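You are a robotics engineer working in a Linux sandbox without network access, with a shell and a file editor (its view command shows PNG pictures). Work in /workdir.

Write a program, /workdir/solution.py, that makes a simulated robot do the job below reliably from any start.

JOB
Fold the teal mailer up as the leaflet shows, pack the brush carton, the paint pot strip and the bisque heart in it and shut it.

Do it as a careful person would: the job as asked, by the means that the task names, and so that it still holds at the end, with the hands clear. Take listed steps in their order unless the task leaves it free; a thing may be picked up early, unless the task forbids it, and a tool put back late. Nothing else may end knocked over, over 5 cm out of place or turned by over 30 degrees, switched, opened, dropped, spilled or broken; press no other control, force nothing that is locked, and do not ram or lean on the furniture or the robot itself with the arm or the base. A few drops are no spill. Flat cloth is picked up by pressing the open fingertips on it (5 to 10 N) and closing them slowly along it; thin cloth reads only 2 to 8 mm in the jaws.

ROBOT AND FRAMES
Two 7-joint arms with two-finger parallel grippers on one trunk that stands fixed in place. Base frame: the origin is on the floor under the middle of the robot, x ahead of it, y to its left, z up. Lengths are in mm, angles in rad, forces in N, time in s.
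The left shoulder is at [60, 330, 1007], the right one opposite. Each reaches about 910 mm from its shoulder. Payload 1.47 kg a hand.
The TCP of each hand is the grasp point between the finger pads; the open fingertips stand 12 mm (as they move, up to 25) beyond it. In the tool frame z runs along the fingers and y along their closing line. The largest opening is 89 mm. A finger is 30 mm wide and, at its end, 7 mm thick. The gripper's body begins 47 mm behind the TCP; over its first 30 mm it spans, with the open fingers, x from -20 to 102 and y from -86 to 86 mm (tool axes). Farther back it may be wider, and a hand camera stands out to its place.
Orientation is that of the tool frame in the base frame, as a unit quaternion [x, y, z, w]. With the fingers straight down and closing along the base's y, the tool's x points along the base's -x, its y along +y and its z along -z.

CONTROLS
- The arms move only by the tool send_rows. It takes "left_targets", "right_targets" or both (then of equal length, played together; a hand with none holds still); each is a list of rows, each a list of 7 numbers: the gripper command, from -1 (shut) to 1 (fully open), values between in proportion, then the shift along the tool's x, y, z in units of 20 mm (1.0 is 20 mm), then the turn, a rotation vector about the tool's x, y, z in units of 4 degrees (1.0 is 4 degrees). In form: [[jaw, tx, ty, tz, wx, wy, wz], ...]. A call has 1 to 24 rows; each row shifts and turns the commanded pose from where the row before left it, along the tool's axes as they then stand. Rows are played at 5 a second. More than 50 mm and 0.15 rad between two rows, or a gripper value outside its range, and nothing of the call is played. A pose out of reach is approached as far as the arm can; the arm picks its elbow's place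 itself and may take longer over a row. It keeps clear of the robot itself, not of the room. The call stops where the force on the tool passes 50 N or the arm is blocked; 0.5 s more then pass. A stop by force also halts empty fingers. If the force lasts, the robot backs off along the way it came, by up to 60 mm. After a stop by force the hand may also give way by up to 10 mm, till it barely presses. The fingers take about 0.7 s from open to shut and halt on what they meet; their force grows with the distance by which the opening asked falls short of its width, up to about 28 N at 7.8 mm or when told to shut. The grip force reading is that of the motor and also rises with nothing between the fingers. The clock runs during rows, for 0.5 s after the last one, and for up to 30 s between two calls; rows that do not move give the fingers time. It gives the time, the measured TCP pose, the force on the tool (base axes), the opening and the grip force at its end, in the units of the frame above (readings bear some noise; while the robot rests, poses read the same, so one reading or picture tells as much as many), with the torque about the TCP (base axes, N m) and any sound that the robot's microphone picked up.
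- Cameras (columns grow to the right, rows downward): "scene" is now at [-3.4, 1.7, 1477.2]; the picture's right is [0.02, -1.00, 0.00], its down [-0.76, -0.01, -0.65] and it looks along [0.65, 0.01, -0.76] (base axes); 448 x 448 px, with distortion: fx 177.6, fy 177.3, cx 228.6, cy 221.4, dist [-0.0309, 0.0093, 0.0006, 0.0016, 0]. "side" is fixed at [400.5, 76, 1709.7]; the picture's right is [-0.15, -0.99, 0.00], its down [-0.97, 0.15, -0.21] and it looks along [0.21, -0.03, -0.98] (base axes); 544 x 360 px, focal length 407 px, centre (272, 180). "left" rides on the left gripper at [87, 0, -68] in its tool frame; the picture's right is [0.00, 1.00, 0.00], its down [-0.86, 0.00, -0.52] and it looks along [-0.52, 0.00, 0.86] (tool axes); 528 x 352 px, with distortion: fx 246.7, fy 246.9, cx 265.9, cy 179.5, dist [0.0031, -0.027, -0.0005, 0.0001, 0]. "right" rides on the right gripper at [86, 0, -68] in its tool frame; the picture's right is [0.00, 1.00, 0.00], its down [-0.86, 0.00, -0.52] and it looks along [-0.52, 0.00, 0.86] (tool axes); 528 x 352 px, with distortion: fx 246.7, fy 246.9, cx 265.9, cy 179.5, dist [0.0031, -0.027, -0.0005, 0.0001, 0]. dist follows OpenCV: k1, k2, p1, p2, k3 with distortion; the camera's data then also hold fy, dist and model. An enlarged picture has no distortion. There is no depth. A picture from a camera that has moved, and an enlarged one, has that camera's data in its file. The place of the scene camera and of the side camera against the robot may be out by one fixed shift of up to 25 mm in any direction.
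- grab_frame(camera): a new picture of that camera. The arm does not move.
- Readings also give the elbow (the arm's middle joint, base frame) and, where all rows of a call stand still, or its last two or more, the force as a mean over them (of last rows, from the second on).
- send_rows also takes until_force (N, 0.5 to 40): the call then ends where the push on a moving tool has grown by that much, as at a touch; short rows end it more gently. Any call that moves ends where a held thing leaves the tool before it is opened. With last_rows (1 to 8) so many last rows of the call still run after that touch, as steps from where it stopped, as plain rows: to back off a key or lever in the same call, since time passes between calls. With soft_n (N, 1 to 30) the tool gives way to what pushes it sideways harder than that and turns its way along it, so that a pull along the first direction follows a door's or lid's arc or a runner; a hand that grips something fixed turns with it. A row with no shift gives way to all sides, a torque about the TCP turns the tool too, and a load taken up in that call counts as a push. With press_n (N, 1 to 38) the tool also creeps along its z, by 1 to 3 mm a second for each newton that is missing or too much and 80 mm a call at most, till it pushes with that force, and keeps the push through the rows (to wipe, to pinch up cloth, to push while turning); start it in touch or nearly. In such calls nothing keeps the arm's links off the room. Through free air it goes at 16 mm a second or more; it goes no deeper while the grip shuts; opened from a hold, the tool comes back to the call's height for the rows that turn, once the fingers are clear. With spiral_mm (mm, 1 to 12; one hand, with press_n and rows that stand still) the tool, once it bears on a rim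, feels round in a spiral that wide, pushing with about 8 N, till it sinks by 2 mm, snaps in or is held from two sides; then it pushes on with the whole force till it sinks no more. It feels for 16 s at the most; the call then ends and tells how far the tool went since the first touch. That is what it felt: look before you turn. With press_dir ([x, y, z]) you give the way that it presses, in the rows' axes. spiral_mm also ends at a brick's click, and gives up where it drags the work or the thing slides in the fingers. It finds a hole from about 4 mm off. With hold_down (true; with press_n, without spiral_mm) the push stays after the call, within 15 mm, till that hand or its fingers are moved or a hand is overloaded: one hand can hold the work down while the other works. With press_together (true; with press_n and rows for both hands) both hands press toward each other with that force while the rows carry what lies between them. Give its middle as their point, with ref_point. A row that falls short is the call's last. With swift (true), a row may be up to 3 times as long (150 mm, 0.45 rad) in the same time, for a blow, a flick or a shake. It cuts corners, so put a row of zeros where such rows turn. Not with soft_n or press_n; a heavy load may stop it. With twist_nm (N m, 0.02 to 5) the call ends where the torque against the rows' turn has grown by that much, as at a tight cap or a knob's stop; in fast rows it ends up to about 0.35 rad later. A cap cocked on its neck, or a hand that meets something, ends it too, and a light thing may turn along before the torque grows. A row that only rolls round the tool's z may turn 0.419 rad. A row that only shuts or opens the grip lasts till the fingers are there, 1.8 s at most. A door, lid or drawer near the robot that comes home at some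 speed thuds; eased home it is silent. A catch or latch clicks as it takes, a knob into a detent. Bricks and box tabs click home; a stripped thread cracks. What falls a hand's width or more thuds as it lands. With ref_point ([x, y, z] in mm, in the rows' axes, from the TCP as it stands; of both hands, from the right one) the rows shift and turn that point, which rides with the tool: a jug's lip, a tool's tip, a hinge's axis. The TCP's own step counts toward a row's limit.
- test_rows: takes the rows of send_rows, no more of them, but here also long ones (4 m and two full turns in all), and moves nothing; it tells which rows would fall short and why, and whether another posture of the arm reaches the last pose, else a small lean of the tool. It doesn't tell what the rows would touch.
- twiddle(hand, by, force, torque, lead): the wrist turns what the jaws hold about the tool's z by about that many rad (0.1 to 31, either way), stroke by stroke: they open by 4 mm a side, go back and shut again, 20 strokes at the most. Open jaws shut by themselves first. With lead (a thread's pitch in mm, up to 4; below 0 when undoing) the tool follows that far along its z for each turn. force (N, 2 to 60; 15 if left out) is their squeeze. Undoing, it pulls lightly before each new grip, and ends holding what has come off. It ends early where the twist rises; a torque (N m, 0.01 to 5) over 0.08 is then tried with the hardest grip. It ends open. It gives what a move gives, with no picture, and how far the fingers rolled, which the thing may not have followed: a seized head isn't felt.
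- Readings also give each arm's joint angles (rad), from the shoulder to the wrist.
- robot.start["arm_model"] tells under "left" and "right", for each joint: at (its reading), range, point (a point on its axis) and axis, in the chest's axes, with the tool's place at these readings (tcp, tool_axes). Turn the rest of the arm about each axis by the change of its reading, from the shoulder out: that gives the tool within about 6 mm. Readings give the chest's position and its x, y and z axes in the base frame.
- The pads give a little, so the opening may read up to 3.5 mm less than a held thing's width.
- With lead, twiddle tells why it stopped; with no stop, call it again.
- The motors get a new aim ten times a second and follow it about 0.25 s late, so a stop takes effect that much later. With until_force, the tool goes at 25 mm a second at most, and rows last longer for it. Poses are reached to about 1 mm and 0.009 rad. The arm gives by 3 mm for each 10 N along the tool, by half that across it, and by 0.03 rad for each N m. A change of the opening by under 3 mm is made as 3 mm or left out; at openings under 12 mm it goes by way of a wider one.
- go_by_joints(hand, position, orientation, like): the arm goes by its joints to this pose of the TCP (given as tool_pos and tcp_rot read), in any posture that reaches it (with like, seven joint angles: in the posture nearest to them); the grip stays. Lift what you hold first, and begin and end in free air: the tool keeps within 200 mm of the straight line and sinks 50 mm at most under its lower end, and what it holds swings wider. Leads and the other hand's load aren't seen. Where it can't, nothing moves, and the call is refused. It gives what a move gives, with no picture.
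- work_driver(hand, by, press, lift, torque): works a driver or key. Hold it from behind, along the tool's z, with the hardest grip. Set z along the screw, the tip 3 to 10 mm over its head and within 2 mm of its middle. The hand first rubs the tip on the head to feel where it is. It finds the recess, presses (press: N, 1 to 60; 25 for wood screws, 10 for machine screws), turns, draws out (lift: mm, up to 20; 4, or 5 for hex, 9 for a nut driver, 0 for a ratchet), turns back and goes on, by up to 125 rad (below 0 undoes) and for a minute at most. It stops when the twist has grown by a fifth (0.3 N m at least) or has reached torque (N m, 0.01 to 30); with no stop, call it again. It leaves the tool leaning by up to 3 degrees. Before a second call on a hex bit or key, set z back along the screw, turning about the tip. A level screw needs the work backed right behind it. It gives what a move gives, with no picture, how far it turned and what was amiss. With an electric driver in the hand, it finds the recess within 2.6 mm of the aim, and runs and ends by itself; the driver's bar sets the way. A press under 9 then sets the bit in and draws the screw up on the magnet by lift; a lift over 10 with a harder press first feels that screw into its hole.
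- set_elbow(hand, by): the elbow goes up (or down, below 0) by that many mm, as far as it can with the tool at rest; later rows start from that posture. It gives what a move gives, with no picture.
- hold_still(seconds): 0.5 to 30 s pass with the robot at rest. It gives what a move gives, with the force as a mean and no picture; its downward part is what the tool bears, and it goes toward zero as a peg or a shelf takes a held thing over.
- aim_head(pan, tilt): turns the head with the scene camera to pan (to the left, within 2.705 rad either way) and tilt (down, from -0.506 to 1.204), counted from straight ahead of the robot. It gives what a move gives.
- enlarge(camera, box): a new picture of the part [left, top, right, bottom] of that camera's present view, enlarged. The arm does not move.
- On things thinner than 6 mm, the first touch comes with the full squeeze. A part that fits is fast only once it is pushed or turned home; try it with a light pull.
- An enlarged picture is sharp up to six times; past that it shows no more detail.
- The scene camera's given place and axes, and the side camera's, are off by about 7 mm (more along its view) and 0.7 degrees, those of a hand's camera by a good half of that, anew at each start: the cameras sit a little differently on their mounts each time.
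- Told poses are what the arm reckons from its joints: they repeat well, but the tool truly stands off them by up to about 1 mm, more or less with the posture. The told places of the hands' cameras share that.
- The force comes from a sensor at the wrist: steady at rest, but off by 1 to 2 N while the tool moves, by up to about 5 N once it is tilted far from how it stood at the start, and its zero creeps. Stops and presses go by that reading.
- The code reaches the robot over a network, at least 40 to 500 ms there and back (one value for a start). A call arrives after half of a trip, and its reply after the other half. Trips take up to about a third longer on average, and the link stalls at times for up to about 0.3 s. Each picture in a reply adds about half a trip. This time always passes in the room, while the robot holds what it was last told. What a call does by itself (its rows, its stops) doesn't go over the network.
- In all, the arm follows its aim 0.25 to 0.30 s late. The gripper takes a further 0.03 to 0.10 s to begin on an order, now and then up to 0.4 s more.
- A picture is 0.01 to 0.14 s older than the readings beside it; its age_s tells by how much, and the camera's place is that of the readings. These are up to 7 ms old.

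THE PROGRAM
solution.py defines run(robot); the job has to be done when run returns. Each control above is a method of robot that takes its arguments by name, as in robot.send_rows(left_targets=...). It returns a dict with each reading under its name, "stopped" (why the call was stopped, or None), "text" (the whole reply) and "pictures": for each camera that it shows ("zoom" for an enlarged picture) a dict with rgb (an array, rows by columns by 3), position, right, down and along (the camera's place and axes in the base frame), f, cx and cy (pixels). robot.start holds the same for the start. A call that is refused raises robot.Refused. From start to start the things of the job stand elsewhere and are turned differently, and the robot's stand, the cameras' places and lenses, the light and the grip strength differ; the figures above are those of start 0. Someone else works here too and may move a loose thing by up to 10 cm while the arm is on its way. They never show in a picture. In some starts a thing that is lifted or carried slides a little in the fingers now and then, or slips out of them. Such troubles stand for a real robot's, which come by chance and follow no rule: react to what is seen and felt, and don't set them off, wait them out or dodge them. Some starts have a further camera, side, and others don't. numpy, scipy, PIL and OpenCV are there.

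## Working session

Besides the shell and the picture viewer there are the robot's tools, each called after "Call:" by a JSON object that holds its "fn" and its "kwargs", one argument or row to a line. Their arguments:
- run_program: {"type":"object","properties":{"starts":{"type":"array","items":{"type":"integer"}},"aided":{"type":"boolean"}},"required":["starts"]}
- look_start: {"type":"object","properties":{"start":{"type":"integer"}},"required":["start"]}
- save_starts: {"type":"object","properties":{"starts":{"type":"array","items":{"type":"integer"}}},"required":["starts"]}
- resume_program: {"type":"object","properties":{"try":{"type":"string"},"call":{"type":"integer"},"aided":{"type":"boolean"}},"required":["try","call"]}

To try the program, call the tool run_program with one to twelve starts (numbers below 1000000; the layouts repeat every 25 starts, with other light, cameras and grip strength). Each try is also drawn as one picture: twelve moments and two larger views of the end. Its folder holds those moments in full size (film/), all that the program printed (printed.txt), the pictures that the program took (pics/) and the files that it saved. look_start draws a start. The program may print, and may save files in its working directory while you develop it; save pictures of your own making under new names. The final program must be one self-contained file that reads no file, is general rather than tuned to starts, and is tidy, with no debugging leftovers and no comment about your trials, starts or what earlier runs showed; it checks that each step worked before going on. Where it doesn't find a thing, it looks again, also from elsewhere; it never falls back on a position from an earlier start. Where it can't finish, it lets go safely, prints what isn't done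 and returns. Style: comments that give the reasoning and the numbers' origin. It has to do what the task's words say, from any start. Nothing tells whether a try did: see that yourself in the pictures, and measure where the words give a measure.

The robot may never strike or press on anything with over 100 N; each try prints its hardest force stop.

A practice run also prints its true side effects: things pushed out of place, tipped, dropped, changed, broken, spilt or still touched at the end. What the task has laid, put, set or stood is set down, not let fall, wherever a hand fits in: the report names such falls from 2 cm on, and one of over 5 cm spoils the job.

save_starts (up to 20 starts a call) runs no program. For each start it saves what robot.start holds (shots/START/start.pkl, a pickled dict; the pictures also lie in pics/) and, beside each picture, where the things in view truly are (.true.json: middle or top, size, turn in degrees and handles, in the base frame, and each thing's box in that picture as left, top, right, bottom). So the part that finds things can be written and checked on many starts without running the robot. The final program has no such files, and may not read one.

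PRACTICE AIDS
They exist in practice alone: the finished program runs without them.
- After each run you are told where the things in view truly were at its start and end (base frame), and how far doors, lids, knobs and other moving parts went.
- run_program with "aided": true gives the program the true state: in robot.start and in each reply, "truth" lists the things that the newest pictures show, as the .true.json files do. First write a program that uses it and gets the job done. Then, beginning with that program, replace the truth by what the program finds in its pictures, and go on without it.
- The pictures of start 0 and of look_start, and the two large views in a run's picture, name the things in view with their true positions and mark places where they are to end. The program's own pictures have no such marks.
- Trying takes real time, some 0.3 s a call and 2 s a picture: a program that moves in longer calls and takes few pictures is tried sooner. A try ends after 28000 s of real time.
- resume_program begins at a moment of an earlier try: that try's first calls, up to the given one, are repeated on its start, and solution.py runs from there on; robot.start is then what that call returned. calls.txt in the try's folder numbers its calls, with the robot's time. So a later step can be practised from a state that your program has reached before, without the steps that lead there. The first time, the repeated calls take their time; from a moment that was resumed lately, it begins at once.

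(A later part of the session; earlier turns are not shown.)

```bash
cd /workdir; cat src/p1.py
```

```text
"""Fold the teal mailer, pack the three things in it and shut it.

The order is the leaflet's: back and front wall up, ears in, side walls up and
rolled over till their tabs latch, (pack,) wings and tuck flap in, lid shut.
Every step is followed by a look: a jointed model of the mailer is fitted to the
pictures, which gives its place for the next step and the angle of each crease.

Lengths are in mm, angles in degrees, forces in N. The box frame has its origin
on the table under the middle of the mailer's floor, X towards the lid, Y to the
left. Each hand takes its poses in its own version of that frame, which is
mirrored in Y for the right hand, so one routine serves both sides.
"""
import itertools
import re
from collections import namedtuple
from contextlib import suppress
from functools import cache, partial

import cv2
import numpy as np
from scipy import ndimage
from scipy.spatial import cKDTree
from scipy.spatial.transform import Rotation


class Failed(Exception):
    """A step did not work."""


# ------------------------------------------------------------------- geometry

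X, Y, Z = np.eye(3)

# A hand's pose. x, y, z: the middle between the fingertips. spin: the bearing of
# the camera's side, not wrapped, since the wrist only turns from about 165 to 500.
# lx, ly: the lean of the gripper's body from upright towards +X and +Y.
# w: the opening. None keeps a value as it is.
Pose = namedtuple("Pose", "x y z spin lx ly w", defaults=[None] * 7)

OPEN = 88.8  # the jaws' widest opening


def unit(vector):
    return np.asarray(vector, float) / np.linalg.norm(vector)


def rotation(axis, degrees=1.0):
    """Matrix of the turn by degrees * |axis| about the axis."""
    return cv2.Rodrigues(np.radians(degrees) * np.asarray(axis, float))[0]


def cos_sin(degrees):
    return np.cos(np.radians(degrees)), np.sin(np.radians(degrees))


def wrap(degrees, period=360):
    return (degrees + period / 2) % period - period / 2


def tool_axes(spin, lx, ly):
    camera_side = np.array([*cos_sin(spin), 0])
    return rotation([-ly, lx, 0]) @ np.column_stack([camera_side, np.cross(-Z, camera_side), -Z])


def attitude(axes, near):
    """The inverse of tool_axes, with the spin that lies nearest to `near`."""
    up = -axes[:, 2]
    lx, ly = up[:2] / max(np.hypot(*up[:2]), 1e-9) * np.degrees(np.arccos(min(up[2], 1)))
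    camera_side = rotation([ly, -lx, 0]) @ axes[:, 0]
    return near + wrap(np.degrees(np.arctan2(camera_side[1], camera_side[0])) - near), lx, ly


def tip_length(w):
    """From the TCP to the fingertips. The fingers swing on 55 mm links, which
    makes this 12 mm when they are open and 25 mm when they are shut."""
    return np.sqrt(55 ** 2 - (w / 2 - 8.9) ** 2) - 29.8


def tool_place(pose):
    """TCP and tool axes of a pose."""
    axes = tool_axes(*pose[3:6])
    return np.array(pose[:3]) - axes[:, 2] * tip_length(pose[6]), axes


def swung(pose, point, axis, degrees):
    """The pose, carried round a hinge."""
    turn = rotation(axis, degrees)
    tip = point + turn @ (np.array(pose[:3]) - point)
    return Pose(*tip, *attitude(turn @ tool_axes(*pose[3:6]), pose[3]), pose[6])


def opened(pose, w):
    """The pose with another opening, and the TCP left where it is."""
    tcp, axes = tool_place(pose)
    return Pose(*(tcp + axes[:, 2] * tip_length(w)), *pose[3:6], w)


def backed(pose, mm):
    """The pose, drawn back along the fingers."""
    return Pose(*(pose[:3] - mm * tool_axes(*pose[3:6])[:, 2]), *pose[3:])


def mirrored(pose, side):
    x, y, z, spin, lx, ly, w = pose
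    return Pose(x, y, z, spin, lx, ly, w) if side > 0 else Pose(x, -y, z, 360 - spin, lx, -ly, w)


class Frame(namedtuple("Frame", "x y z yaw")):
    """A level frame, given by its origin and heading in the base frame."""

    def to_base(self, points):
        return np.asarray(points, float) @ rotation(Z, self.yaw).T + self[:3]

    def to_local(self, points):
        return (np.asarray(points, float) - self[:3]) @ rotation(Z, self.yaw)

    def pose_to_base(self, pose):
        lean = rotation(Z, self.yaw)[:2, :2] @ pose[4:6]
        return Pose(*self.to_base(pose[:3]), pose[3] + self.yaw, *lean, pose[6])

    def pose_to_local(self, pose):
        lean = rotation(Z, -self.yaw)[:2, :2] @ pose[4:6]
        return Pose(*self.to_local(pose[:3]), pose[3] - self.yaw, *lean, pose[6])


# --------------------------------------------------------------- arms and hands

FLY_HEIGHT = 250  # for moves by joints: 50 mm over the upright lid and the socket post
EASY_SWIVEL = 35  # the elbow's swivel that leaves the most room to the joints' limits


class Arm:
    """One arm's kinematics in the base frame, from the robot's own arm model."""

    SHOULDER, ELBOW, WRIST = 0, 3, 5  # the joints whose points are these places

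    def __init__(self, start, name):
        model, chest = start["arm_model"][name], np.array(start["chest axes"])
        self.at = np.array(model["at"])
        self.low, self.high = np.array(model["range"]).T
        self.points = model["point"] @ chest + start["chest position"]
        self.axes = model["axis"] @ chest
        self.tcp = model["tcp"] @ chest + start["chest position"]
        self.tool = (model["tool_axes"] @ chest).T
        self.shoulder = self.points[self.SHOULDER]

    def forward(self, joints):
        """TCP, tool axes, and a point and the direction of each joint's axis."""
        turn, shift, points, axes = np.eye(3), np.zeros(3), [], []
        for point, axis, angle in zip(self.points, self.axes, np.degrees(joints - self.at)):
            points.append(turn @ point + shift)
            axes.append(turn @ axis)
            turn = turn @ rotation(axis, angle)
            shift = points[-1] - turn @ point
        return turn @ self.tcp + shift, turn @ self.tool, np.array(points), np.array(axes)

    def swivel(self, points):
        """How far the elbow is swung outwards about the line from shoulder to wrist
        (0 is straight up), and that angle's gradient by the elbow's place, in rad/mm."""
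        line = unit(points[self.WRIST] - self.shoulder)
        across = unit(np.cross(Z, line))
        up, out = np.cross(line, across), across * np.sign(self.shoulder[1])
        a, b = (points[self.ELBOW] - self.shoulder) @ np.array([out, up]).T
        return np.degrees(np.arctan2(a, b)), (b * out - a * up) / (a * a + b * b)

    def solve(self, joints, pose, swivel):
        """Joint angles in small steps from `joints` to a base-frame pose with the given
        swivel (Newton's method), or None where the pose is out of reach."""
        goal, goal_axes = tool_place(pose)
        way = [np.array(joints, float)]
        for _ in range(40):
            tcp, tool, points, axes = self.forward(way[-1])
            angle, gradient = self.swivel(points)
            error = np.r_[(goal - tcp) / 300, Rotation.from_matrix(goal_axes @ tool.T).as_rotvec(),
                          np.radians(swivel - angle)]
            if np.abs(error).max() < 2e-3:
                return way
            elbow = np.cross(axes[:3], points[self.ELBOW] - points[:3]) @ gradient
            slope = np.vstack([np.cross(axes, tcp - points).T / 300, axes.T, np.r_[elbow, 0, 0, 0, 0]])
            step = np.linalg.solve(slope.T @ slope + 1e-4 * np.eye(7), slope.T @ error)
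            way.append(way[-1] + step * min(1, 0.2 / np.abs(step).max()))
        return None

    def posture(self, pose, swivel):
        """The everyday posture for a nearly upright tool: upper arm forwards and outwards,
        neither shoulder nor wrist flipped. None if out of reach or within 0.15 rad of a limit."""
        side = np.sign(self.shoulder[1])
        roll = np.radians(mirrored(pose, side).spin - 330)  # the last joint's middle is at spin 330
        way = self.solve([-0.8, 0.7, 1.1, 1.7, -0.4, 1.2, roll], pose, swivel)
        if way and way[-1][1] > 0 and np.minimum(way[-1] - self.low, self.high - way[-1]).min() > 0.15:
            return way[-1]
        return None


class Hand:
    """One gripper. It takes and tells poses in its own version of bot.frame."""

    def __init__(self, bot, name):
        self.bot, self.name = bot, name
        self.side = 1 if name == "left" else -1
        self.arm = Arm(bot.reply, name)
        self.holds = None  # what it is meant to have in its jaws
        self.presses = False  # whether it holds the mailer down
        self.aim = Pose(spin=180, w=OPEN)  # the commanded pose, in the base frame
        self.sync()

    def read(self, what):
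        return np.array(self.bot.reply[f"{self.name}_{what}"])

    @property
    def width(self):
        return float(self.read("grip_width"))

    @property
    def other(self):
        return self.bot.right if self.side > 0 else self.bot.left

    def to_own(self, pose):
        return mirrored(self.bot.frame.pose_to_local(pose), self.side)

    def to_base(self, pose, after=None):
        """An own pose in the base frame; its gaps are filled from `after`, or the present aim."""
        kept = self.to_own(after or self.aim)
        pose = [old if new is None else new for new, old in zip(pose, kept)]
        return self.bot.frame.pose_to_base(mirrored(pose, self.side))

    def measured(self, w):
        """The measured pose in the base frame, for an opening w."""
        axes = Rotation.from_quat(self.read("tcp_rot")).as_matrix()
        return Pose(*(self.read("tool_pos") + axes[:, 2] * tip_length(w)), *attitude(axes, self.aim.spin), w)

    @property
    def pose(self):
        return self.to_own(self.aim)

    @property
    def true_pose(self):
        return self.to_own(self.measured(self.width))

    def sync(self):
        self.aim = self.measured(self.aim.w)

    def go(self, *way, **options):
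        return self.bot.move({self: way}, **options)

    def jump(self, joints, aim):
        """Go by joints to a base-frame pose."""
        tcp, axes = tool_place(aim)
        self.bot.call("go_by_joints", hand=self.name, position=tcp.tolist(),
                      orientation=Rotation.from_matrix(axes).as_quat().tolist(), like=joints.tolist())
        self.aim = aim

    def fly(self, pose, swivel=EASY_SWIVEL):
        """Go by joints, in the everyday posture, to a high pose, or as near to it as is in easy reach."""
        aim = self.to_base(pose)
        for _ in range(30):
            joints = self.arm.posture(aim, swivel)
            if joints is not None and joints[Arm.ELBOW] > 0.95:  # the elbow stays well bent
                return self.jump(joints, aim)
            x, y = aim[:2] + 15 * unit(self.arm.shoulder[:2] - aim[:2])
            aim = aim._replace(x=x, y=y)
        raise Failed(f"the {self.name} hand cannot get over its work")

    def steer(self, swivel, pose=Pose()):
        """Go straight to a pose in free air, or stay, while the elbow swings to a given swivel.
        Rows let the elbow drift, and some strokes need it in a certain place to keep off the joints'
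        limits. A move by joints bows out by 25 mm for 0.55 rad, so this goes in such steps."""
        joints, goal = self.read("joint angles"), self.to_base(pose)
        if joints[1] < 0:  # the shoulder has tipped over; righting it swings the tool, so that is done high up
            here = self.pose
            self.go(Pose(z=FLY_HEIGHT))
            self.fly(Pose())
            self.go(here)
            joints = self.read("joint angles")
        now = self.arm.swivel(self.arm.forward(joints)[2])[0]
        way = [(joints, self.aim)]
        for *between, angle in np.linspace((*self.aim, now), (*goal[:6], self.aim.w, swivel), 9)[1:]:
            way += [(stop, Pose(*between)) for stop in self.arm.solve(way[-1][0], Pose(*between), angle) or ()]
        for stop, between in way:
            if np.abs(stop - joints)[:6].max() > (0.1 if stop is way[-1][0] else 0.5):
                self.jump(stop, between)
                joints = stop
        self.go(self.to_own(goal))

    def press_on(self, pose, force=28):
        """Come down on the pose from above and keep pressing there while the other hand works."""
        self.go(pose._replace(z=pose.z + 12))
        self.go(Pose(z=pose.z - 12), step=3, until_force=15)
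        down = tool_axes(*self.aim[3:6]).T @ -Z
        self.bot.call("send_rows", **{self.name + "_targets": [row(self.aim, self.aim)] * 5},
                      press_n=force, press_dir=down.tolist(), hold_down=True)
        self.sync()
        self.presses = True

    def lift_off(self):
        """End a press. The arm's aim lies some 20 mm below the tool then, so it must rise by more."""
        self.presses = False
        self.go(Pose(z=self.pose.z + 34), step=12)
        self.sync()

    def set_down(self):
        """Lower the thing in the jaws till it stands, and open them by 5 mm a side."""
        self.go(Pose(z=-4), step=2.5, until_force=4)
        self.holds = None
        self.go(opened(self.pose, min(OPEN, self.width + 10)), step=OPEN)

    def balls(self):
        """Balls (x, y, z, radius) that cover the arm and the gripper as they stand."""
        tcp, axes = tool_place(self.measured(self.width))
        points = self.arm.forward(self.read("joint angles"))[2]
        chain = [points[Arm.SHOULDER], points[Arm.ELBOW], points[Arm.WRIST], tcp - 250 * axes[:, 2]]
        links = np.vstack([np.linspace(a, b, 7) for a, b in zip(chain, chain[1:])])
        gripper = gripper_balls(self.width)
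        return np.vstack([np.c_[links, np.full(len(links), 85)],
                          np.c_[gripper[:, :3] @ axes.T + tcp, gripper[:, 3]]])


@cache
def gripper_balls(w):
    """Balls that cover the gripper, in the tool frame. Its sizes are those of the robot's
    description: fingers 30 wide, knuckles out to 86, the body from 47 behind the TCP."""
    tip, knuckle = tip_length(w), 45 + 27 * np.sin(np.pi / 2 * w / OPEN)
    balls = [(0, y, z, 46) for y in (-26, 26) for z in range(-95, -160, -25)]  # body
    balls += [(0, 0, z, 54) for z in range(-175, -280, -25)]  # wrist
    balls += [(88, 0, -68, 28), (108, 0, -100, 36), (72, 0, -135, 32)]  # camera and its bracket
    for s in (1, -1):
        base = (0, s * (w / 2 + 8), tip - 52, 22)
        balls += [(x, s * (w / 2 + 6), z, 15) for x in (-7, 7) for z in np.linspace(tip - 5, tip - 45, 5)]
        balls += list(np.linspace(base, (0, s * knuckle, -62, 24), 3)) + [(0, s * 35, -65, 32)]
    return np.array(balls, float)


def row(start, end):
    """The row of send_rows that leads from one base-frame pose to the next."""
    (p0, axes0), (p1, axes1) = tool_place(start), tool_place(end)
    turn = np.degrees(Rotation.from_matrix(axes0.T @ axes1).as_rotvec())
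    return np.r_[np.clip(2 * end[6] / OPEN - 1, -1, 1), axes0.T @ (p1 - p0) / 20, turn / 4].tolist()


class Bot:
    """The robot: its latest readings, its two hands and the frame that they work in."""

    def __init__(self, robot):
        self.robot, self.reply = robot, robot.start
        self.frame = Frame(0, 0, 0, 0)
        self.left, self.right = Hand(self, "left"), Hand(self, "right")
        self.hands = (self.left, self.right)
        self.clicks = 0

    def call(self, control, **arguments):
        try:
            reply = getattr(self.robot, control)(**arguments)
        except self.robot.Refused as refusal:
            raise Failed(f"the robot refused {control}: {refusal}") from refusal
        self.reply = {**self.reply, **reply}  # pictures come without readings
        self.clicks += bool(re.search("heard.*click", reply["text"]))
        return reply

    def wait(self, seconds):
        self.call("hold_still", seconds=seconds)

    def both(self, *way, **options):
        """Both hands go the same way, as mirror images."""
        return self.move({hand: way for hand in self.hands}, **options)

    def move(self, ways, step=35, turn=8, **options):
        """Take hands through their lists of poses, side by side, by at most `step` mm and `turn`
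        degrees a row. Tells whether a touch that was asked for (until_force) ended the move."""
        goals = {hand: [hand.aim] for hand in ways}
        for poses in itertools.zip_longest(*ways.values(), fillvalue=Pose()):
            for hand, pose in zip(ways, poses):
                goals[hand].append(hand.to_base(pose, after=goals[hand][-1]))
        legs = np.array(list(goals.values()), float).swapaxes(0, 1)[1:]  # leg, hand, pose
        for _ in range(6):
            stop, legs = self.play(list(ways), legs, step, turn, options)
            if not stop:
                return False
            if "as was asked" in stop:
                return True
            # Card that slides through the open jaws is reported like a lost grip; that is no fault.
            if "left the tool" not in stop or any(hand.holds for hand in ways):
                break
        raise Failed(stop)

    def sweep(self, frame, hands, **options):
        """Move the frame to a new place, with hands riding on it."""
        count = int(abs(frame.yaw - self.frame.yaw) / 5) + 1  # arcs, not chords, or two hands would squeeze
        frames = [Frame(*between) for between in np.linspace(self.frame, frame, count + 1)[1:]]
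        self.move({hand: [hand.to_own(between.pose_to_base(mirrored(hand.pose, hand.side))) for between in frames]
                   for hand in hands}, **options)
        self.frame = frame

    def play(self, hands, legs, step, turn, options):
        """Send the rows for the legs. Gives the reason of a stop, if any, and the legs left."""
        track, leg_of_row = [np.array([hand.aim for hand in hands])], []
        for number, leg in enumerate(legs):
            need = max(max(np.linalg.norm(d[:3]) / step, abs(d[6]) / max(step, 3),
                           (abs(d[3]) + np.hypot(*d[4:6])) / turn) for d in leg - track[-1])
            count = max(1, int(np.ceil(need - 1e-6)))
            track += list(np.linspace(track[-1], leg, count + 1)[1:])
            leg_of_row += [number] * count
        for first in range(0, len(leg_of_row), 24):  # a call takes 24 rows at most
            part = np.array(track[first:first + 25]).swapaxes(0, 1)
            rows = {hand.name + "_targets": list(map(row, poses, poses[1:])) for hand, poses in zip(hands, part)}
            stop = self.call("send_rows", **rows, **options)["stopped"]
            if stop:
                found = re.search(r"row (\d+)", stop)
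                done = min(int(found[1]) if found else 1, part.shape[1] - 1)
                for hand, poses in zip(hands, part):
                    hand.aim = Pose(*poses[done])
                    hand.sync()  # a stop makes the measured pose the commanded one
                return stop, legs[leg_of_row[first + done - 1]:]
            for hand, poses in zip(hands, part):
                hand.aim = Pose(*poses[-1])
        for hand in hands:
            miss = np.linalg.norm(tool_place(hand.aim)[0] - hand.read("tool_pos"))
            if miss > 1.5 and np.linalg.norm(hand.read("force")) < 2 and "press_n" not in options:
                hand.sync()  # nothing pushes it aside, so this is where the arm's own aim lies
                if miss > 30:
                    raise Failed(f"the {hand.name} hand fell {miss:.0f} mm short")
        return None, legs[:0]
```

```bash
cd /workdir; cat src/p5.py
```

```text
# -------------------------------------------------------------- the job's state

# A free hand's places, out of the way, with its camera on the box.
BESIDE = Pose(-20, 190, 110, 270, 0, 45, 0)
HOME = Pose(-20, 200, FLY_HEIGHT, 270, 0, 55, 0)


class Job:
    """What is known of the scene, and the means to keep that up to date."""

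    def __init__(self, robot):
        self.bot = Bot(robot)
        self.eyes = Eyes(self.bot)
        self.left, self.right = self.hands = self.bot.hands
        self.box = self.table = None
        self.places = {}  # where the things lie that have been seen and aren't packed yet
        self.put_in, self.packed = set(), set()  # set down in the box; known to have stayed there
        self.latched = dict(left=False, right=False)

    def survey(self):
        views = [self.eyes.view(camera, self.bot.robot.start["pictures"][camera]) for camera in self.eyes.mounts]
        for _ in range(3):
            self.box = locate_blank(self.bot, self.eyes, views)
            views = calibrate(self.bot, self.eyes, self.box)
            if views:
                break
            self.eyes = Eyes(self.bot)
        else:
            raise Failed("the pictures of the mailer don't agree")
        self.bot.frame = frame_of(self.box)
        middle = np.array([np.mean(Table.X_RANGE), self.box["y"], self.box["z"]])
        found = {thing: find_thing(thing, views, middle, 480) for thing in THINGS}
        self.places = {thing: place for thing, place in found.items() if place}
        self.table = Table(views, self.box, self.places)

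    def views(self, margin):
        corners = np.vstack(MAILER.surfaces(self.box)[0])
        middle = (corners.min(0) + corners.max(0)) / 2
        views = [self.eyes.zoom(middle, np.linalg.norm(corners - middle, axis=1).max() + margin),
                 self.eyes.grab("left"), self.eyes.grab("right")]
        for view in views:
            self.table.blot(view)
        return views

    def look(self, expected=()):
        """Measure the box anew. `expected` holds the angles that the last step should have left."""
        self.box.update(expected)
        before, views = dict(self.box), self.views(margin=20)
        track(self.box, views, list(expected))
        if misfit(self.box, views) > 2.5:  # it was moved, or a crease is far from where it should be
            self.box.update(before)
            views = self.views(margin=130)
            relocate(self.box, views)
            track(self.box, views, [name for name in PANELS if name in expected or self.box[name] > 20])
        self.bot.frame = frame_of(self.box)

    def stage(self, x, room, yaw):
        """A place for the box with that much room on its right. It stays at least 85 mm left of the
        robot's middle: further right, the right arm's wrist comes too near the trunk in low strokes."""
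        return Frame(x, max(85, self.table.right + room), self.table.z, yaw)

    def rest(self, hand):
        """A free hand goes beside the box, square to the robot; that is in reach however the box is turned."""
        if hand.pose.z < BESIDE.z - 20:
            hand.go(Pose(y=170, z=BESIDE.z))
        square = self.bot.frame._replace(yaw=0)
        hand.steer(EASY_SWIVEL, hand.to_own(square.pose_to_base(mirrored(BESIDE, hand.side))))

    def is_at(self, frame, along, across, turn):
        x, y, _ = frame.to_local(frame_of(self.box)[:3])
        return abs(x) < along and abs(y) < across and abs(wrap(self.box["yaw"] - frame.yaw)) < turn

    def retreat(self):
        """Let go, back out the way the fingers point and go home, as far as each of these can be done."""
        low = [hand for hand in self.hands if hand.true_pose.z < FLY_HEIGHT - 10]
        for hand in sorted(low, key=lambda hand: bool(hand.holds or hand.presses)):  # the holder last
            with suppress(Failed):
                if hand.presses:
                    hand.lift_off()
                hand.sync()
                if hand.holds in THINGS and hand.width > hand.aim.w + 2:
                    hand.set_down()
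            with suppress(Failed):
                hand.holds = None
                if hand.width > hand.aim.w + 1:  # something is between the jaws
                    hand.go(opened(hand.pose, min(OPEN, hand.width + 14)), step=OPEN)
                hand.go(backed(hand.pose, 90), step=15)
            with suppress(Failed):
                hand.go(Pose(z=max(hand.pose.z, FLY_HEIGHT)))
        self.go_home()

    def fly(self, pose, swivel=EASY_SWIVEL):
        for hand in sorted(self.hands, key=lambda hand: hand.pose.y):  # the one in the other's way first
            hand.fly(pose, swivel)
        self.bot.both(Pose())  # a move by joints leaves the jaws as they were

    def go_home(self):
        if self.box:
            self.bot.frame = frame_of(self.box)._replace(yaw=0)
            self.fly(HOME)
            self.bot.frame = frame_of(self.box)


# ---------------------------------------------------------- front and back wall

# The corners of the shut fingertips in the tool's axes, from their middle.
FINGERTIPS = np.array([(x * a, y * b, z) for a, b, z in ((15, 7, 0), (10, 15, -10)) for x in (-1, 1) for y in (-1, 1)])
# Card springs back to about 0.55 of the angle at which it was held for some seconds (0.5 after
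# one second). So a crease that is to stand at 90 is folded to 150 or more and held there.
DWELL = 5


def pushing(hinge, flat, upright, angle, radius, spin, lx, ly):
    """The pose in which the shut fingertips hold a panel at an angle, touching its outside at a
    radius from a point on its crease. The panel points along `flat` at 0 and `upright` at 90."""
    c, s = cos_sin(angle)
    normal = s * flat - c * upright
    foremost = (FINGERTIPS @ tool_axes(spin, lx, ly).T @ normal).min()
    return Pose(*(hinge + radius * (c * flat + s * upright) + (CARD / 2 - foremost) * normal), spin, lx, ly, 0)


def on_back(angle, radius, y, *attitude):
    return pushing(np.array([WALL_X, y, CARD / 2]), X, Z, angle, radius, *attitude)


def on_front(angle, radius, y, *attitude):
    return pushing(np.array([-WALL_X, y, CARD / 2]), -X, Z, angle, radius, *attitude)


def edge_stage(job):
    """The front wall overhangs by 42 mm, and the right hand has room to hold the floor."""
    return job.stage(job.table.front + 60, 410, 0)


def touch_down(hand):
    """Lower the fingertips till they touch, and give their height."""
    hand.go(Pose(z=-4), step=2, until_force=2)
    return hand.true_pose.z


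# The V between a back ear and a wing; a fingertip on the table fits in it with 2 mm to spare.
NOTCH = Pose(106.5, 114, 8, 450, 0, 0, 0)


def drag_by_notches(job, goal):
    """A fingertip in each notch cages the blank without squeezing it. Slowly, or they ride up on it."""
    job.bot.both(NOTCH._replace(z=60))
    for hand in job.hands:
        hand.steer(0)
    before = job.bot.frame
    job.look()
    if not job.is_at(before, 15, 15, 8):  # someone has moved it
        return
    job.bot.both(NOTCH)
    for hand in job.hands:
        if touch_down(hand) > 0.6 * CARD:  # on the card: try a little further out
            hand.go(Pose(z=NOTCH.z), Pose(y=NOTCH.y + 4))
            touch_down(hand)
        hand.go(Pose(z=hand.pose.z + 0.3))
    job.bot.sweep(goal, job.hands, step=3, turn=1.2)
    job.box.update(goal._asdict())
    job.bot.both(Pose(z=110))


def drag_by_pressing(job, goal):
    """Where the notches are out of reach, or the arms would cross, open fingertips pressed on the
    blank take it along. It slips by about a third, so this only brings it nearer."""
    start = frame_of(job.box)
    turn = np.clip(wrap(goal.yaw - start.yaw), -50, 50)
    middle = np.array([50, 0, 0])
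    job.bot.frame = Frame(*start.to_base(middle), -turn / 2)
    job.bot.both(Pose(0, 100, 60, 450, 0, 0, 60), Pose(z=10))
    for hand in job.hands:
        touch_down(hand)
    job.bot.sweep(Frame(*goal.to_base(middle), turn / 2), job.hands, step=4, turn=1.5, press_n=9)
    for hand in job.hands:
        hand.sync()
    job.bot.both(Pose(z=110))
    place = start.to_base(middle) * 0.3 + goal.to_base(middle) * 0.7
    yaw = start.yaw + 0.7 * turn
    job.box.update(Frame(*Frame(*place, yaw).to_base(-middle), yaw)._asdict())


def slide_to_edge(job):
    """Flat card can't be got hold of on a bare table, so the blank goes to the table's edge."""
    goal = edge_stage(job)
    if job.is_at(goal, 5, 20, 3):
        return
    job.bot.frame = frame_of(job.box)._replace(yaw=np.clip(wrap(job.box["yaw"]), -30, 30))
    job.fly(NOTCH._replace(x=70, y=170, z=FLY_HEIGHT), swivel=15)
    job.look()
    for _ in range(10):
        job.box["yaw"] = wrap(job.box["yaw"])
        job.bot.frame = frame_of(job.box)
        postures = [hand.arm.posture(hand.to_base(NOTCH._replace(z=110)), 0) for hand in job.hands]
        if abs(job.box["yaw"]) < 40 and all(joints is not None and joints[Arm.ELBOW] > 0.7 for joints in postures):
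            drag_by_notches(job, goal)
        else:
            drag_by_pressing(job, goal)
        job.look()
        if job.is_at(goal, 5, 20, 3):
            return
    raise Failed("the blank doesn't come to the table's edge")


# Leaning far forward, the right hand holds the floor down under the path of the lid.
BACK_HOLD = Pose(-18, 10, 22, 180, -58, 18, 0)


def lift_back_wall(job):
    """Pressing the overhang down rocks the lid up, and a finger slips under it. That finger then
    swings lid and back wall over together; the wall's crease has the longer lever and gives first."""
    left, right = job.hands
    flat = job.box["back"] < 15
    if flat:
        slide_to_edge(job)
    job.bot.move({left: [Pose(152, 170, 70, 270, 0, 45, 0)], right: [Pose(-107, 25, 40, 180, 0, 0, 0)]})
    left.steer(50)
    right.steer(25)
    if flat:
        right.go(Pose(z=6))
        right.go(Pose(z=-8), step=2)  # about 19 degrees of tilt
    left.go(Pose(152, 150, 24, 270, 0, 72))
    left.go(Pose(y=60))  # under the lid itself, for a wing would bend
    right.go(Pose(z=8), step=3)
    # The hand turns with the lid, so that the fingertip doesn't slide on it and drag the blank round.
    way = [on_back(angle, 107, 60, *attitude) for angle, *attitude in (
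        (35, 248, 6, 83), (45, 240, 10, 83), (57, 228, 14, 81), (70, 217, 18, 77), (90, 205, 20, 72),
        (105, 200, 20, 67), (120, 200, 18, 60), (140, 200, 14, 50))]
    left.go(way[0], step=8, turn=4)
    right.go(Pose(z=45), BACK_HOLD._replace(z=55))
    right.press_on(BACK_HOLD)
    left.go(*way[1:], step=12)
    job.bot.wait(0.7)
    left.go(*way[-2:0:-1], step=20)
    left.go(Pose(y=170), Pose(135, 170, 70, 360, 10, 35))
    job.look({"back": 64, "lid": 0})


def set_back_wall(job):
    """From behind, low on the wall itself so that the lid's crease stays straight, fold it far over."""
    left, right = job.hands
    if not right.presses:
        right.go(BACK_HOLD._replace(y=60, z=110), BACK_HOLD._replace(z=55))
        right.press_on(BACK_HOLD)
    left.go(Pose(135, 170, 70, 360, 10, 35, 0), Pose(118, 140, 42, 360, 22, 33), Pose(110, 40, 42))
    left.go(*(on_back(angle, radius, y, 360, lx, ly) for angle, radius, y, lx, ly in (
        (70, 50, 38, 22, 33), (95, 48, 35, 20, 30), (115, 46, 30, 12, 25), (135, 46, 25, 5, 20))), step=8)
    left.go(on_back(160, 46, 25, 360, 0, 20), step=4)  # the ears meet the side walls here, and the arm gives
    job.bot.wait(DWELL)
    left.go(*(on_back(angle, 46, 30, 360, lx, 25) for angle, lx in ((135, 5), (115, 12), (95, 20), (75, 23))), step=10)
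    left.go(Pose(95, 70, 70, 360, 15, 30), Pose(110, 200, 90))
    right.lift_off()
    job.bot.move({right: [Pose(-60, 20, 70, 180, -30, 10), Pose(-90, 70, 120, 180, -10, 0)],
                  left: [Pose(), Pose(60, 220, 100, 270, 0, 35)]})
    job.look({"back": 85, "lid": 0})


BEFORE_FRONT = Pose(-125, 30, 50, 360, -42, 10, 0)


def lift_front_wall(job):
    """The left hand holds the floor down; the right one comes up under the overhang."""
    left, right = job.hands
    job.bot.move({left: [Pose(60, 220, 100, 270, 0, 35, 0)], right: [Pose(-90, 70, 120, 180, -10, 0, 0)]})
    left.steer(55)
    right.steer(20)
    job.bot.move({left: [Pose(-5, 190, 100, 180, -5, 35), Pose(-5, 45, 50)],
                  right: [Pose(-120, 70, 120, 360, -10, 0), BEFORE_FRONT]})
    left.press_on(Pose(-5, 45, 12))
    right.go(Pose(-123, 30, -30), Pose(x=-98))
    # The radius shrinks as the wall rises, or its top edge would catch under the fingertips.
    way = [on_front(angle, radius, 30, 360, -44, 10) for angle, radius in (
        (-8, 51), (10, 50), (30, 48), (50, 44), (75, 39), (100, 38), (75, 39), (50, 42), (30, 44))]
    right.go(*way[:6], step=8)
    job.bot.wait(0.7)
    right.go(*way[6:], BEFORE_FRONT, step=15)
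    left.lift_off()
    job.look({"front": 50})


def set_front_wall(job):
    """With the holder moved back out of its way, the front wall is folded far over."""
    left, right = job.hands
    if left.pose.y > 100:
        job.bot.move({left: [Pose(0, 150, 100, 180, -5, 35, 0), Pose(5, 55, 60)],
                      right: [Pose(-120, 70, 120, 360, -10, 0, 0), BEFORE_FRONT]})
    left.press_on(Pose(22, 58, 12, 180, -12, 45))
    right.go(*(on_front(angle, radius, 20, 360, -44, 10) for angle, radius in (
        (45, 42), (70, 39), (95, 38), (115, 38), (135, 39))), step=8)
    right.go(on_front(154, 39, 20, 360, -44, 10), step=4)
    job.bot.wait(DWELL)
    right.go(*(on_front(angle, 38, 20, 360, -44, 10) for angle in (135, 115, 95, 75)), step=10)
    right.go(Pose(-100, 40, 90, 360, -30, 10))
    left.lift_off()
    left.go(Pose(0, 130, 100, 180, -5, 35))
    job.rest(left)
    job.look({"front": 80})


# ---------------------------------------------------------- ears and side walls

def take_box(job, hand):
    """Grip the front wall from above, leaning in its plane. That sets it upright, too."""
    if hand.other.holds:
        job.rest(hand)
        let_box_go(job, hand.other)
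        job.look()
    hand.steer(25, Pose(-55, 55, 120, 450, 0, 27, 36))
    if hand is job.right:
        hand.steer(-5)
    hand.go(Pose(x=-49, z=100))
    hand.go(Pose(-47, 28, 17))
    hand.go(Pose(w=0), step=10)
    if not 1 < hand.width < 6:
        raise Failed(f"the front wall is not in the jaws; they read {hand.width:.1f} mm")
    hand.holds = MAILER
    job.box["front"] = 90


def let_box_go(job, hand):
    hand.holds = None
    hand.go(Pose(w=30))
    hand.go(Pose(y=60, z=115), Pose(-65, 150, 130))
    job.rest(hand)


def bring_box(job, holder, goal):
    """The holder slides the box to a place and keeps it there."""
    if holder.holds and job.is_at(goal, 12, 12, 4):
        return
    if not holder.holds:
        take_box(job, holder)
    job.rest(holder.other)
    job.bot.sweep(goal, [holder], step=12, turn=4)
    job.box.update(goal._asdict())
    job.rest(holder.other)
    job.look()


def work_depth(job):
    """Well behind the table's edge, and far enough out for the wrists to lie low beside the box."""
    return max(job.table.front + 110, 570)


def side_stage(job, hand):
    """Where a hand works on its side of the box, lying nearly flat. That side is turned towards
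    the robot, more so on the right, where the wrist has to pass in front of the post."""
    return job.stage(work_depth(job), *((415, 20) if hand is job.left else (460, -26)))


# Nearly flat, camera up: the fingers' broad sides lie level and the gripper clears the table.
FLAT = (270, 0, 68)
LOW = Pose(-20, 145, 40, *FLAT, 0)
EAR_Z = 21  # half way up the part of an ear that has its full length


def come_low(job, hand):
    """Get ready for the ears on a hand's side, while the other hand holds the box."""
    bring_box(job, hand.other, side_stage(job, hand))
    if hand.pose.z > BESIDE.z / 2:
        job.rest(hand)
        hand.steer(60, LOW._replace(y=170, z=100))
    hand.go(LOW)


def fold_front_ear(job, hand):
    """A fingertip goes round the ear's crease and presses it back against the front wall."""
    come_low(job, hand)
    way = [pushing(np.array([-WALL_X - 1, EAR_Y, EAR_Z]), Y, X, angle, radius, *FLAT)
           for angle, radius in ((45, 30), (65, 29), (90, 23), (112, 22), (145, 32), (172, 36))]
    hand.go(Pose(-72, 135, EAR_Z), Pose(y=109))
    hand.go(Pose(x=-55), *way, step=8)
    job.bot.wait(2)
    hand.go(*way[-2:0:-1], step=15)
    hand.go(Pose(y=135), LOW)
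    job.look({f"{hand.name} front ear": 90})


def fold_back_ear(job, hand):
    """Nothing holds the back wall, so the jaws open on the way: one finger stays behind the wall,
    the other takes the ear round, and at last they pinch the two together."""
    come_low(job, hand)

    def jaws(inner, outer, y):
        return Pose((inner + outer) / 2, y, EAR_Z, *FLAT, outer - inner)

    hand.go(Pose(0, 140, 24), Pose(80, 134, EAR_Z), Pose(85, 109))
    hand.go(Pose(55, 109), Pose(32, 111), step=8)  # far out on the ear, or it wedges against the side wall
    hand.go(Pose(18, 102), Pose(14, 94), Pose(21, 93.5), step=8)
    # Keeping towards the wall lifts the ear's corner over the slot in the floor.
    hand.go(jaws(22, 59, 92), jaws(26, 59, 86), jaws(29, 58, 76), step=8)
    hand.go(jaws(32, 51, 68), jaws(34, 49, 54), step=8)
    hand.go(jaws(44, 44, 54), step=20)
    job.bot.wait(0.5)
    hand.go(jaws(33, 49, 54), step=20)
    hand.go(jaws(30, 49, 70), jaws(26, 49.5, 92), step=12)
    hand.go(Pose(y=134), Pose(w=0), LOW)
    job.look({f"{hand.name} back ear": 92})


# (Y, Z) of the inner and the outer fingertip while the inner wall is rolled over the ears.
# The outer one stays on the outer wall; the inner one keeps to the inner wall's outside.
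ROLL = (((88, 92), (117, 51)), ((66, 91), (93, 50)), ((53, 78), (85.5, 46)), ((45, 60), (85, 42)),
        ((47, 43), (85, 36)), ((54, 28), (85, 28)), ((56, 19), (85.5, 19)), ((67, 19), (85, 19)))
SIDE_X = -8  # a little forward of the middle, so that the gripper's body clears the lid


def fold_side_wall(job, hand):
    """Raise the side wall, roll it over the ears and press its tab into the slot."""
    holder, side = hand.other, hand.name
    bring_box(job, holder, side_stage(job, hand))
    held = holder.pose

    def under(angle, radius, lean):
        return pushing(np.array([SIDE_X, SIDE_Y, CARD / 2]), Y, Z, angle, radius, 180, 0, lean)

    def jaws(inner, outer):
        (y, z), (dy, dz) = np.add(inner, outer) / 2, np.subtract(outer, inner)
        return Pose(SIDE_X, y, z, 180, 0, np.degrees(np.arctan2(-dz, dy)), np.hypot(dy, dz))

    job.rest(hand)
    hand.steer(55 if hand is job.left else 35, Pose(SIDE_X, 215, 100, 180, 0, 45, 0))
    hand.go(Pose(y=225, z=30, ly=52))
    holder.go(swung(held, SIDE_Y * Y, -X, 14), step=5, turn=3)  # lifts the flat wall's end by 68 mm
    hand.go(Pose(y=176, z=18), step=15)
    job.bot.move({holder: [held], hand: [under(25, 100, 52)]}, step=5, turn=2)
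    hand.go(under(45, 98, 54), under(60, 96, 55), under(75, 95, 55), under(88, 94, 55), step=8)
    for fingertips in ROLL:
        hand.go(jaws(*fingertips), step=5, turn=4)
    clicks = job.bot.clicks
    hand.go(Pose(y=80, w=0), step=30)
    job.bot.wait(0.5)
    # Pinched, the wall can't slide down. So the inner finger alone wipes it down, 3 mm into its way.
    inside = hand.true_pose.y - hand.width / 2
    hand.go(Pose(y=inside + 15, w=24), step=4)
    hand.go(Pose(z=9), step=2)
    hand.go(Pose(y=inside + 5), step=5)
    hand.go(Pose(z=78))
    hand.go(Pose(0, 79, 68, w=0))
    for force in (6, 10):  # on the wall's top, till the tab clicks
        hand.go(Pose(z=45), step=2, until_force=force)
    hand.go(Pose(x=-10, z=110), Pose(-20, 150, 130))
    job.rest(hand)
    job.latched[side] = job.bot.clicks > clicks
    job.look({f"{side} wall": 89, f"{side} top": 85, f"{side} inner": 95})
```

```bash
cd /workdir; cat src/p6.py
```

```text
# ------------------------------------------------------- picking things up, packing

# turn: the bearing of the camera's side in the thing's frame. lean: towards the camera's side.
# A hand only leans about its closing line, and keeps that lean, so the thing stays level.
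Grip = namedtuple("Grip", "turn lean")
# How a thing is moved: by which hand and grip, through which poses, and where it lies at the end.
Plan = namedtuple("Plan", "hand grip way goal")

AWAY = Pose(400, 430, FLY_HEIGHT, 270, 0, 20, 0)  # the idle hand, in the table's frame
CARRY = 26  # a carried thing's underside: just over the other things, so that a slip does no harm
OVER_WALL = 73  # likewise, 13 mm over the box's walls
# The box is only wide enough for jaws that close along Y, so the long things go in by their ends.
# Leaning 12 degrees to the front keeps the gripper off the lid. The carton and the strip lie side
# by side with room for a finger's edge between them, the heart on both. (X, Z) of their undersides:
SLOTS = {CARTON: (-14, CARD), STRIP: (22, CARD), HEART: (4, CARD + THING_HEIGHT)}
PACK_LEAN = 12
# From here a hand's camera sees the box's floor over the front wall.
OVER_BOX = Pose(15, 20, 90, 180, -PACK_LEAN, 0, OPEN)
# The outline of a tall thing takes in its foot and some shadow, and the balls round a finger are
# generous. So if there is no other way, the planner lets them overlap by this much.
SLACK = 16


def span(thing, grip):
    return thing.length if grip.turn % 180 == 90 else thing.width


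def raised(pose, mm):
    return pose._replace(z=pose.z + mm)


def holding(hand, thing, place, grip, spin=None):
    """The hand's own pose for a thing that lies at a place. The pads' lower corner stays 4 mm up."""
    height = 4 + 15 * abs(cos_sin(grip.lean)[1])
    x, y, z, own_spin = hand.to_own(Pose(place.x, place.y, place.z + height, place.yaw + grip.turn, 0, 0, 0))[:4]
    spin = 150 + (own_spin - 150) % 360 if spin is None else spin
    return Pose(x, y, z, spin, *(grip.lean * np.array(cos_sin(spin))), span(thing, grip))


def in_box(box, x, y, z, grip):
    """The place of a thing at this point of the box, held with the hand's camera to the front."""
    return Frame(*frame_of(box).to_base([x, y, z]), box["yaw"] + 180 - grip.turn)


class Planner:
    """Finds hand, grip and way for moving one thing, clear of everything else that is known."""

    def __init__(self, job, thing):
        self.job, self.thing, self.table = job, thing, job.table
        job.bot.frame = job.table.frame
        turns, shifts = panel_places(job.box)
        flat = grid(Frame(0, 0, CARD / 2, 0), (-104, 240), (-204, 204), 8).reshape(-1, 3)
        panels = MAILER.label_at(flat)
        card = (turns[panels] @ flat[..., None])[panels >= 0, :, 0] + shifts[panels[panels >= 0]]
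        self.others = [footprint(other, place) + 10 * Z for other, place in job.places.items() if other is not thing]
        self.card = cKDTree(card[card[:, 2] > self.table.z + 10])
        self.rest = cKDTree(np.vstack([self.table.obstacles, *self.others]))
        self.slack = 0

    def first(self, *makers):
        """The first plan that one of the makers comes up with, without slack if it can."""
        for self.slack, make in itertools.product((0, SLACK), makers):
            plan = make()
            if plan:
                return plan
        return None

    def room(self, hand, pose):
        """The gripper's clearance, less the 4 mm by which things may be off."""
        tcp, axes = tool_place(hand.to_base(pose))
        balls = gripper_balls(round(pose.w))
        middles = balls[:, :3] @ axes.T + tcp
        return (np.minimum(self.card.query(middles)[0], self.rest.query(middles)[0] + self.slack) - balls[:, 3]).min() - 4

    @staticmethod
    def reaches(hand, pose):
        joints = hand.arm.posture(pose, EASY_SWIVEL)
        return joints is not None and joints[Arm.ELBOW] > 0.6

    def can_hold(self, hand, pose):
        wide = opened(pose, min(OPEN, pose.w + 20))
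        return (self.room(hand, wide) > 0
                and all(self.reaches(hand, hand.to_base(part)) for part in (backed(wide, 50), pose)))

    def route(self, hand, grip, start, end):
        """The roomiest of some ways between two poses that keep over the table, or None.
        They are straight or bowed, and the hand turns all along, or early or late."""
        shares = np.linspace(0, 1, 17)
        aside = np.cross(Z, unit(np.subtract(end[:3], start[:3]) + 1e-6))
        ways = []
        for bow, turning in itertools.product((0, 40, -40, 80, -80, 120, -120), ((0, 1), (0, 0.3), (0.75, 1))):
            points = np.linspace(start[:3], end[:3], 17) + np.outer(bow * np.sin(np.pi * shares), aside) + CARRY * Z
            if not self.table.at(self.table.free, points * (1, hand.side, 1)).all():
                continue
            spins = np.interp(shares, turning, (start.spin, end.spin))
            way = [Pose(*point, spin, *(grip.lean * np.array(cos_sin(spin))), start.w)
                   for point, spin in zip(points, spins)]
            rooms = np.array([self.room(hand, pose) for pose in way])
            if rooms.min() > 0:
                ways.append(((np.maximum(12 - rooms, 0) ** 2).sum() + abs(bow) / 40, way))
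        return next((way for _, way in sorted(ways)
                     if all(self.reaches(hand, hand.to_base(pose)) for pose in way[4::4])), None)

    def holds(self, place, turns=(90, 270), leans=(PACK_LEAN,)):
        """The hands and grips that can take the thing from a place, the nearer hand first."""
        if self.thing is HEART:  # it can also be held between a flank and the lobe opposite
            turns = (0, 90, 180, 270, 45, 135, 225, 315)
        for hand in sorted(self.job.hands, key=lambda hand: np.linalg.norm(hand.arm.shoulder - place[:3])):
            for grip in itertools.starmap(Grip, itertools.product(turns, leans)):
                pose = holding(hand, self.thing, place, grip)
                if self.can_hold(hand, pose):
                    yield hand, grip, pose

    def to_box(self, place):
        """To the box's side, with a grip and a hand that can go on from there to the thing's slot."""
        box, (x, z) = self.job.box, SLOTS[self.thing]
        side = np.sign(frame_of(box).to_local(place[:3])[1])
        for hand, grip, start in self.holds(place):
            goal = in_box(box, -25, 160 * side, 0, grip)
            gate, slot = (holding(hand, self.thing, frame, grip) for frame in (goal, in_box(box, x, 0, z, grip)))
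            needed = [hand.to_base(pose) for pose in (raised(gate, OVER_WALL), raised(slot, OVER_WALL - z), slot)]
            if all(self.reaches(hand, pose) for pose in needed):
                way = self.route(hand, grip, start, gate)
                if way:
                    return Plan(hand, grip, way, goal)
        return None

    def to_table(self, place, spots, suits):
        """To the first of some spots that can be got to, in a turn that suits."""
        holds = list(self.holds(place, (0, 180, 90, 270), (0, -12, 12, -24, 24)))
        for spot, (hand, grip, start) in itertools.product(spots, holds[:16]):
            for spin in sorted((190, 270, 360, 450), key=lambda spin: abs(spin - start.spin)):
                goal = Frame(*spot, mirrored(Pose(0, 0, 0, spin, 0, 0, 0), hand.side).spin - grip.turn)
                end = holding(hand, self.thing, goal, grip)
                if self.can_hold(hand, end) and suits(goal):
                    way = self.route(hand, grip, start, end)
                    if way:
                        return Plan(hand, grip, way, goal)
        return None

    def spots(self, shunned, near):
        """Places for the thing outside a zone, with the whole of it on free table, nearest first."""
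        table = self.table
        barred = table.grown(shunned | ~table.free, self.thing.length / 2 + 8)
        if self.others:
            barred |= table.grown(table.hull(self.others), 75)
        spots = table.points[::6, ::6][~barred[::6, ::6]]
        stretch = np.min([np.linalg.norm((spots - hand.arm.shoulder)[:, :2], axis=1) for hand in self.job.hands], 0)
        cost = np.linalg.norm(spots - near, axis=1) + 3 * np.maximum(stretch - 680, 0)
        return spots[np.argsort(cost)][:25]


def search(job, thing):
    """Look for a thing all over the table, from several places."""
    table = job.table
    middle = np.array([np.mean(Table.X_RANGE), table.left - 330, table.z])
    for x, y, spin in ((0, 210, 450), (60, 230, 190), (0, 200, 290)):
        job.bot.frame = Frame(table.front + 80, *middle[1:], 0)
        job.fly(Pose(x, y, LOOK_HEIGHT, spin, 0, 0, OPEN))
        views = [job.eyes.zoom(middle, 430), job.eyes.grab("left"), job.eyes.grab("right")]
        place = find_thing(thing, views, middle, 480)
        if place and table.at(table.free, np.array(place[:3])):
            job.places[thing] = place
            break
    job.go_home()
    return thing in job.places


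def withdraw(hand):
    """From over a thing, up and back towards the shoulder, to where a move by joints can begin."""
    aim = hand.to_base(Pose(z=FLY_HEIGHT))
    away = aim[:2] - hand.arm.shoulder[:2]
    x, y = aim[:2] - unit(away) * max(0, np.linalg.norm(away) - 620)
    hand.go(hand.to_own(aim._replace(x=x, y=y)))


def fetch(job, thing, plan):
    """Take the thing and carry it along the plan's way. It may have been moved meanwhile, so the
    last look is from 5 cm; if it isn't there, the hand withdraws and this tells False."""
    hand, place = plan.hand, job.places.pop(thing)
    job.bot.frame = job.table.frame
    pose = holding(hand, thing, place, plan.grip)
    width, wide = pose.w, min(OPEN, pose.w + 20)
    hand.other.fly(AWAY)
    hand.fly(opened(pose, wide)._replace(z=FLY_HEIGHT))
    hand.go(Pose(), backed(opened(pose, wide), 50))
    seen = find_thing(thing, [job.eyes.grab(hand.name)], np.array(place[:3]), 110)
    turn = seen and wrap(seen.yaw - place.yaw, 180)
    if not seen or np.linalg.norm(np.subtract(seen[:3], place[:3])) > 15 or abs(turn) > 12:
        if seen:
            job.places[thing] = seen
        withdraw(hand)
        job.go_home()
        return False
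    place = seen._replace(yaw=place.yaw + turn)
    pose = opened(holding(hand, thing, place, plan.grip, pose.spin + hand.side * turn), wide)
    # The carton's ends leave only 2 mm a side, so a finger may land on one: then try a little aside.
    for aside in (0, 2.5, -2.5):
        down = Pose(*(pose[:3] + aside * tool_axes(*pose[3:6])[:, 1]), *pose[3:])
        hand.go(backed(down, 20))
        if not hand.go(down, step=5, until_force=4):
            break
        hand.go(backed(hand.pose, 12))
    else:
        raise Failed(f"the fingers don't get round the {thing.name}")
    hand.go(opened(hand.pose, width - 9), step=OPEN)  # 8 mm short gives the full squeeze
    if abs(hand.width - width + 1) > 5:
        raise Failed(f"the {thing.name} is not in the jaws; they read {hand.width:.1f} mm")
    hand.holds = thing
    hand.go(raised(hand.pose, CARRY), step=12)
    hand.go(*(opened(pose, hand.aim.w) for pose in plan.way[1:]), step=25)
    return True


def put_down(hand, thing, place, grip):
    """Lower the thing to its place till it stands there, let go, and rise 5 cm."""
    pose = holding(hand, thing, place, grip, hand.pose.spin)
    hand.go(raised(opened(pose, hand.aim.w), 9), step=15, until_force=8)
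    hand.set_down()
    hand.go(raised(opened(pose, hand.aim.w), 50), step=15)


def move_on_table(job, thing, plan):
    if fetch(job, thing, plan):
        put_down(plan.hand, thing, plan.goal, plan.grip)
        seen = find_thing(thing, [job.eyes.grab(plan.hand.name)], np.array(plan.goal[:3]), 60)
        if seen:
            job.places[thing] = seen
        withdraw(plan.hand)
        job.go_home()


def work_zone(job):
    """The part of the table that the blank and the low fingers will sweep."""
    start, goal = frame_of(job.box), edge_stage(job)
    boxes = [flat_blank(Frame(*frame)) for frame in np.linspace(start._replace(yaw=wrap(start.yaw)), goal, 12)]
    boxes += [{**flat_blank(side_stage(job, hand)), "back": 60} for hand in job.hands]
    zone = job.table.hull([np.vstack(MAILER.surfaces(box)[0]) for box in boxes[11:]])
    zone |= np.any([job.table.cover(box) for box in boxes], axis=0)
    return job.table.grown(zone, 22)


def in_the_way(job):
    zone = work_zone(job)
    return [thing for thing in THINGS
            if thing not in job.places or job.table.at(zone, footprint(thing, job.places[thing])).any()]


def clear_the_way(job):
    """Set aside those of the three things that lie where the mailer will be worked on."""
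    for thing in in_the_way(job):
        if thing not in job.places and not search(job, thing):
            raise Failed(f"the {thing.name} is nowhere to be seen")
        if thing in in_the_way(job):
            planner, place = Planner(job, thing), job.places[thing]
            to_spot = partial(planner.to_table, place, planner.spots(work_zone(job), place[:3]))
            # Best so that it can be taken from there with the grip for packing.
            plan = planner.first(partial(to_spot, lambda goal: any(planner.holds(goal))), partial(to_spot, bool))
            if not plan:
                raise Failed(f"there is no way to set the {thing.name} aside")
            move_on_table(job, thing, plan)


def lid_stage(job):
    """Where the box is packed and shut. It stands square, for both hands lie flat beside it at once."""
    return job.stage(work_depth(job), 440, 0)


def look_in_box(job, thing, hand):
    """From over the box, see whether the thing lies inside: on the floor or on another one."""
    job.bot.frame = box = frame_of(job.box)
    hand.go(Pose(z=OVER_BOX.z), OVER_BOX)
    view = job.eyes.grab(hand.name)
    for z in (CARD, CARD + THING_HEIGHT):
        seen = find_thing(thing, [view], box.to_base(z * Z), 60)
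        if seen and (abs(box.to_local(seen[:3])[:2]) < (WALL_X, EAR_Y)).all():
            job.packed.add(thing)
    hand.go(Pose(-25, 120, 130, 220), Pose(-25, 200, FLY_HEIGHT, 270))
    job.go_home()


def put_in_box(job, thing, plan):
    """The thing is carried low to the box's side, and only there lifted over the wall."""
    hand, grip, (x, z) = plan.hand, plan.grip, SLOTS[thing]
    if fetch(job, thing, plan):
        job.look()
        slot = in_box(job.box, x, 0, z, grip)
        hand.go(raised(hand.pose, OVER_WALL - CARRY), step=20)
        hand.go(raised(opened(holding(hand, thing, slot, grip), hand.aim.w), OVER_WALL - z), step=20)
        put_down(hand, thing, slot, grip)
        job.put_in.add(thing)
        look_in_box(job, thing, hand)


def pack(job, thing):
    """Put a thing in its slot. If no hand can take it there from where it lies, it is first laid
    beside the box, turned so that one can."""
    if job.right.holds or not job.is_at(lid_stage(job), 35, 45, 15):
        bring_box(job, job.right, lid_stage(job))
        let_box_go(job, job.right)
        job.bot.both(Pose(z=FLY_HEIGHT))
        job.go_home()
    if thing not in job.places:  # it slipped, was moved, or wasn't seen in the box
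        job.bot.frame = frame_of(job.box)
        job.left.go(Pose(-25, 120, 150, 220, -PACK_LEAN, 0), raised(OVER_BOX, 30))
        look_in_box(job, thing, job.left)
        if thing in job.packed or not search(job, thing):
            job.packed |= job.put_in & {thing}  # hidden in the box, then, where it was felt to stand
            return
    job.look()
    planner, place = Planner(job, thing), job.places[thing]
    plan = planner.first(partial(planner.to_box, place))
    if plan:
        put_in_box(job, thing, plan)
        return
    box = frame_of(job.box)
    near = box.to_base([-25, 180 * np.sign(box.to_local(place[:3])[1]), 0])
    spots = planner.spots(job.table.grown(job.table.cover(job.box), 30), near)
    plan = planner.first(partial(planner.to_table, place, spots, planner.to_box))
    if not plan:
        raise Failed(f"there is no way to get the {thing.name} to the box")
    move_on_table(job, thing, plan)
```

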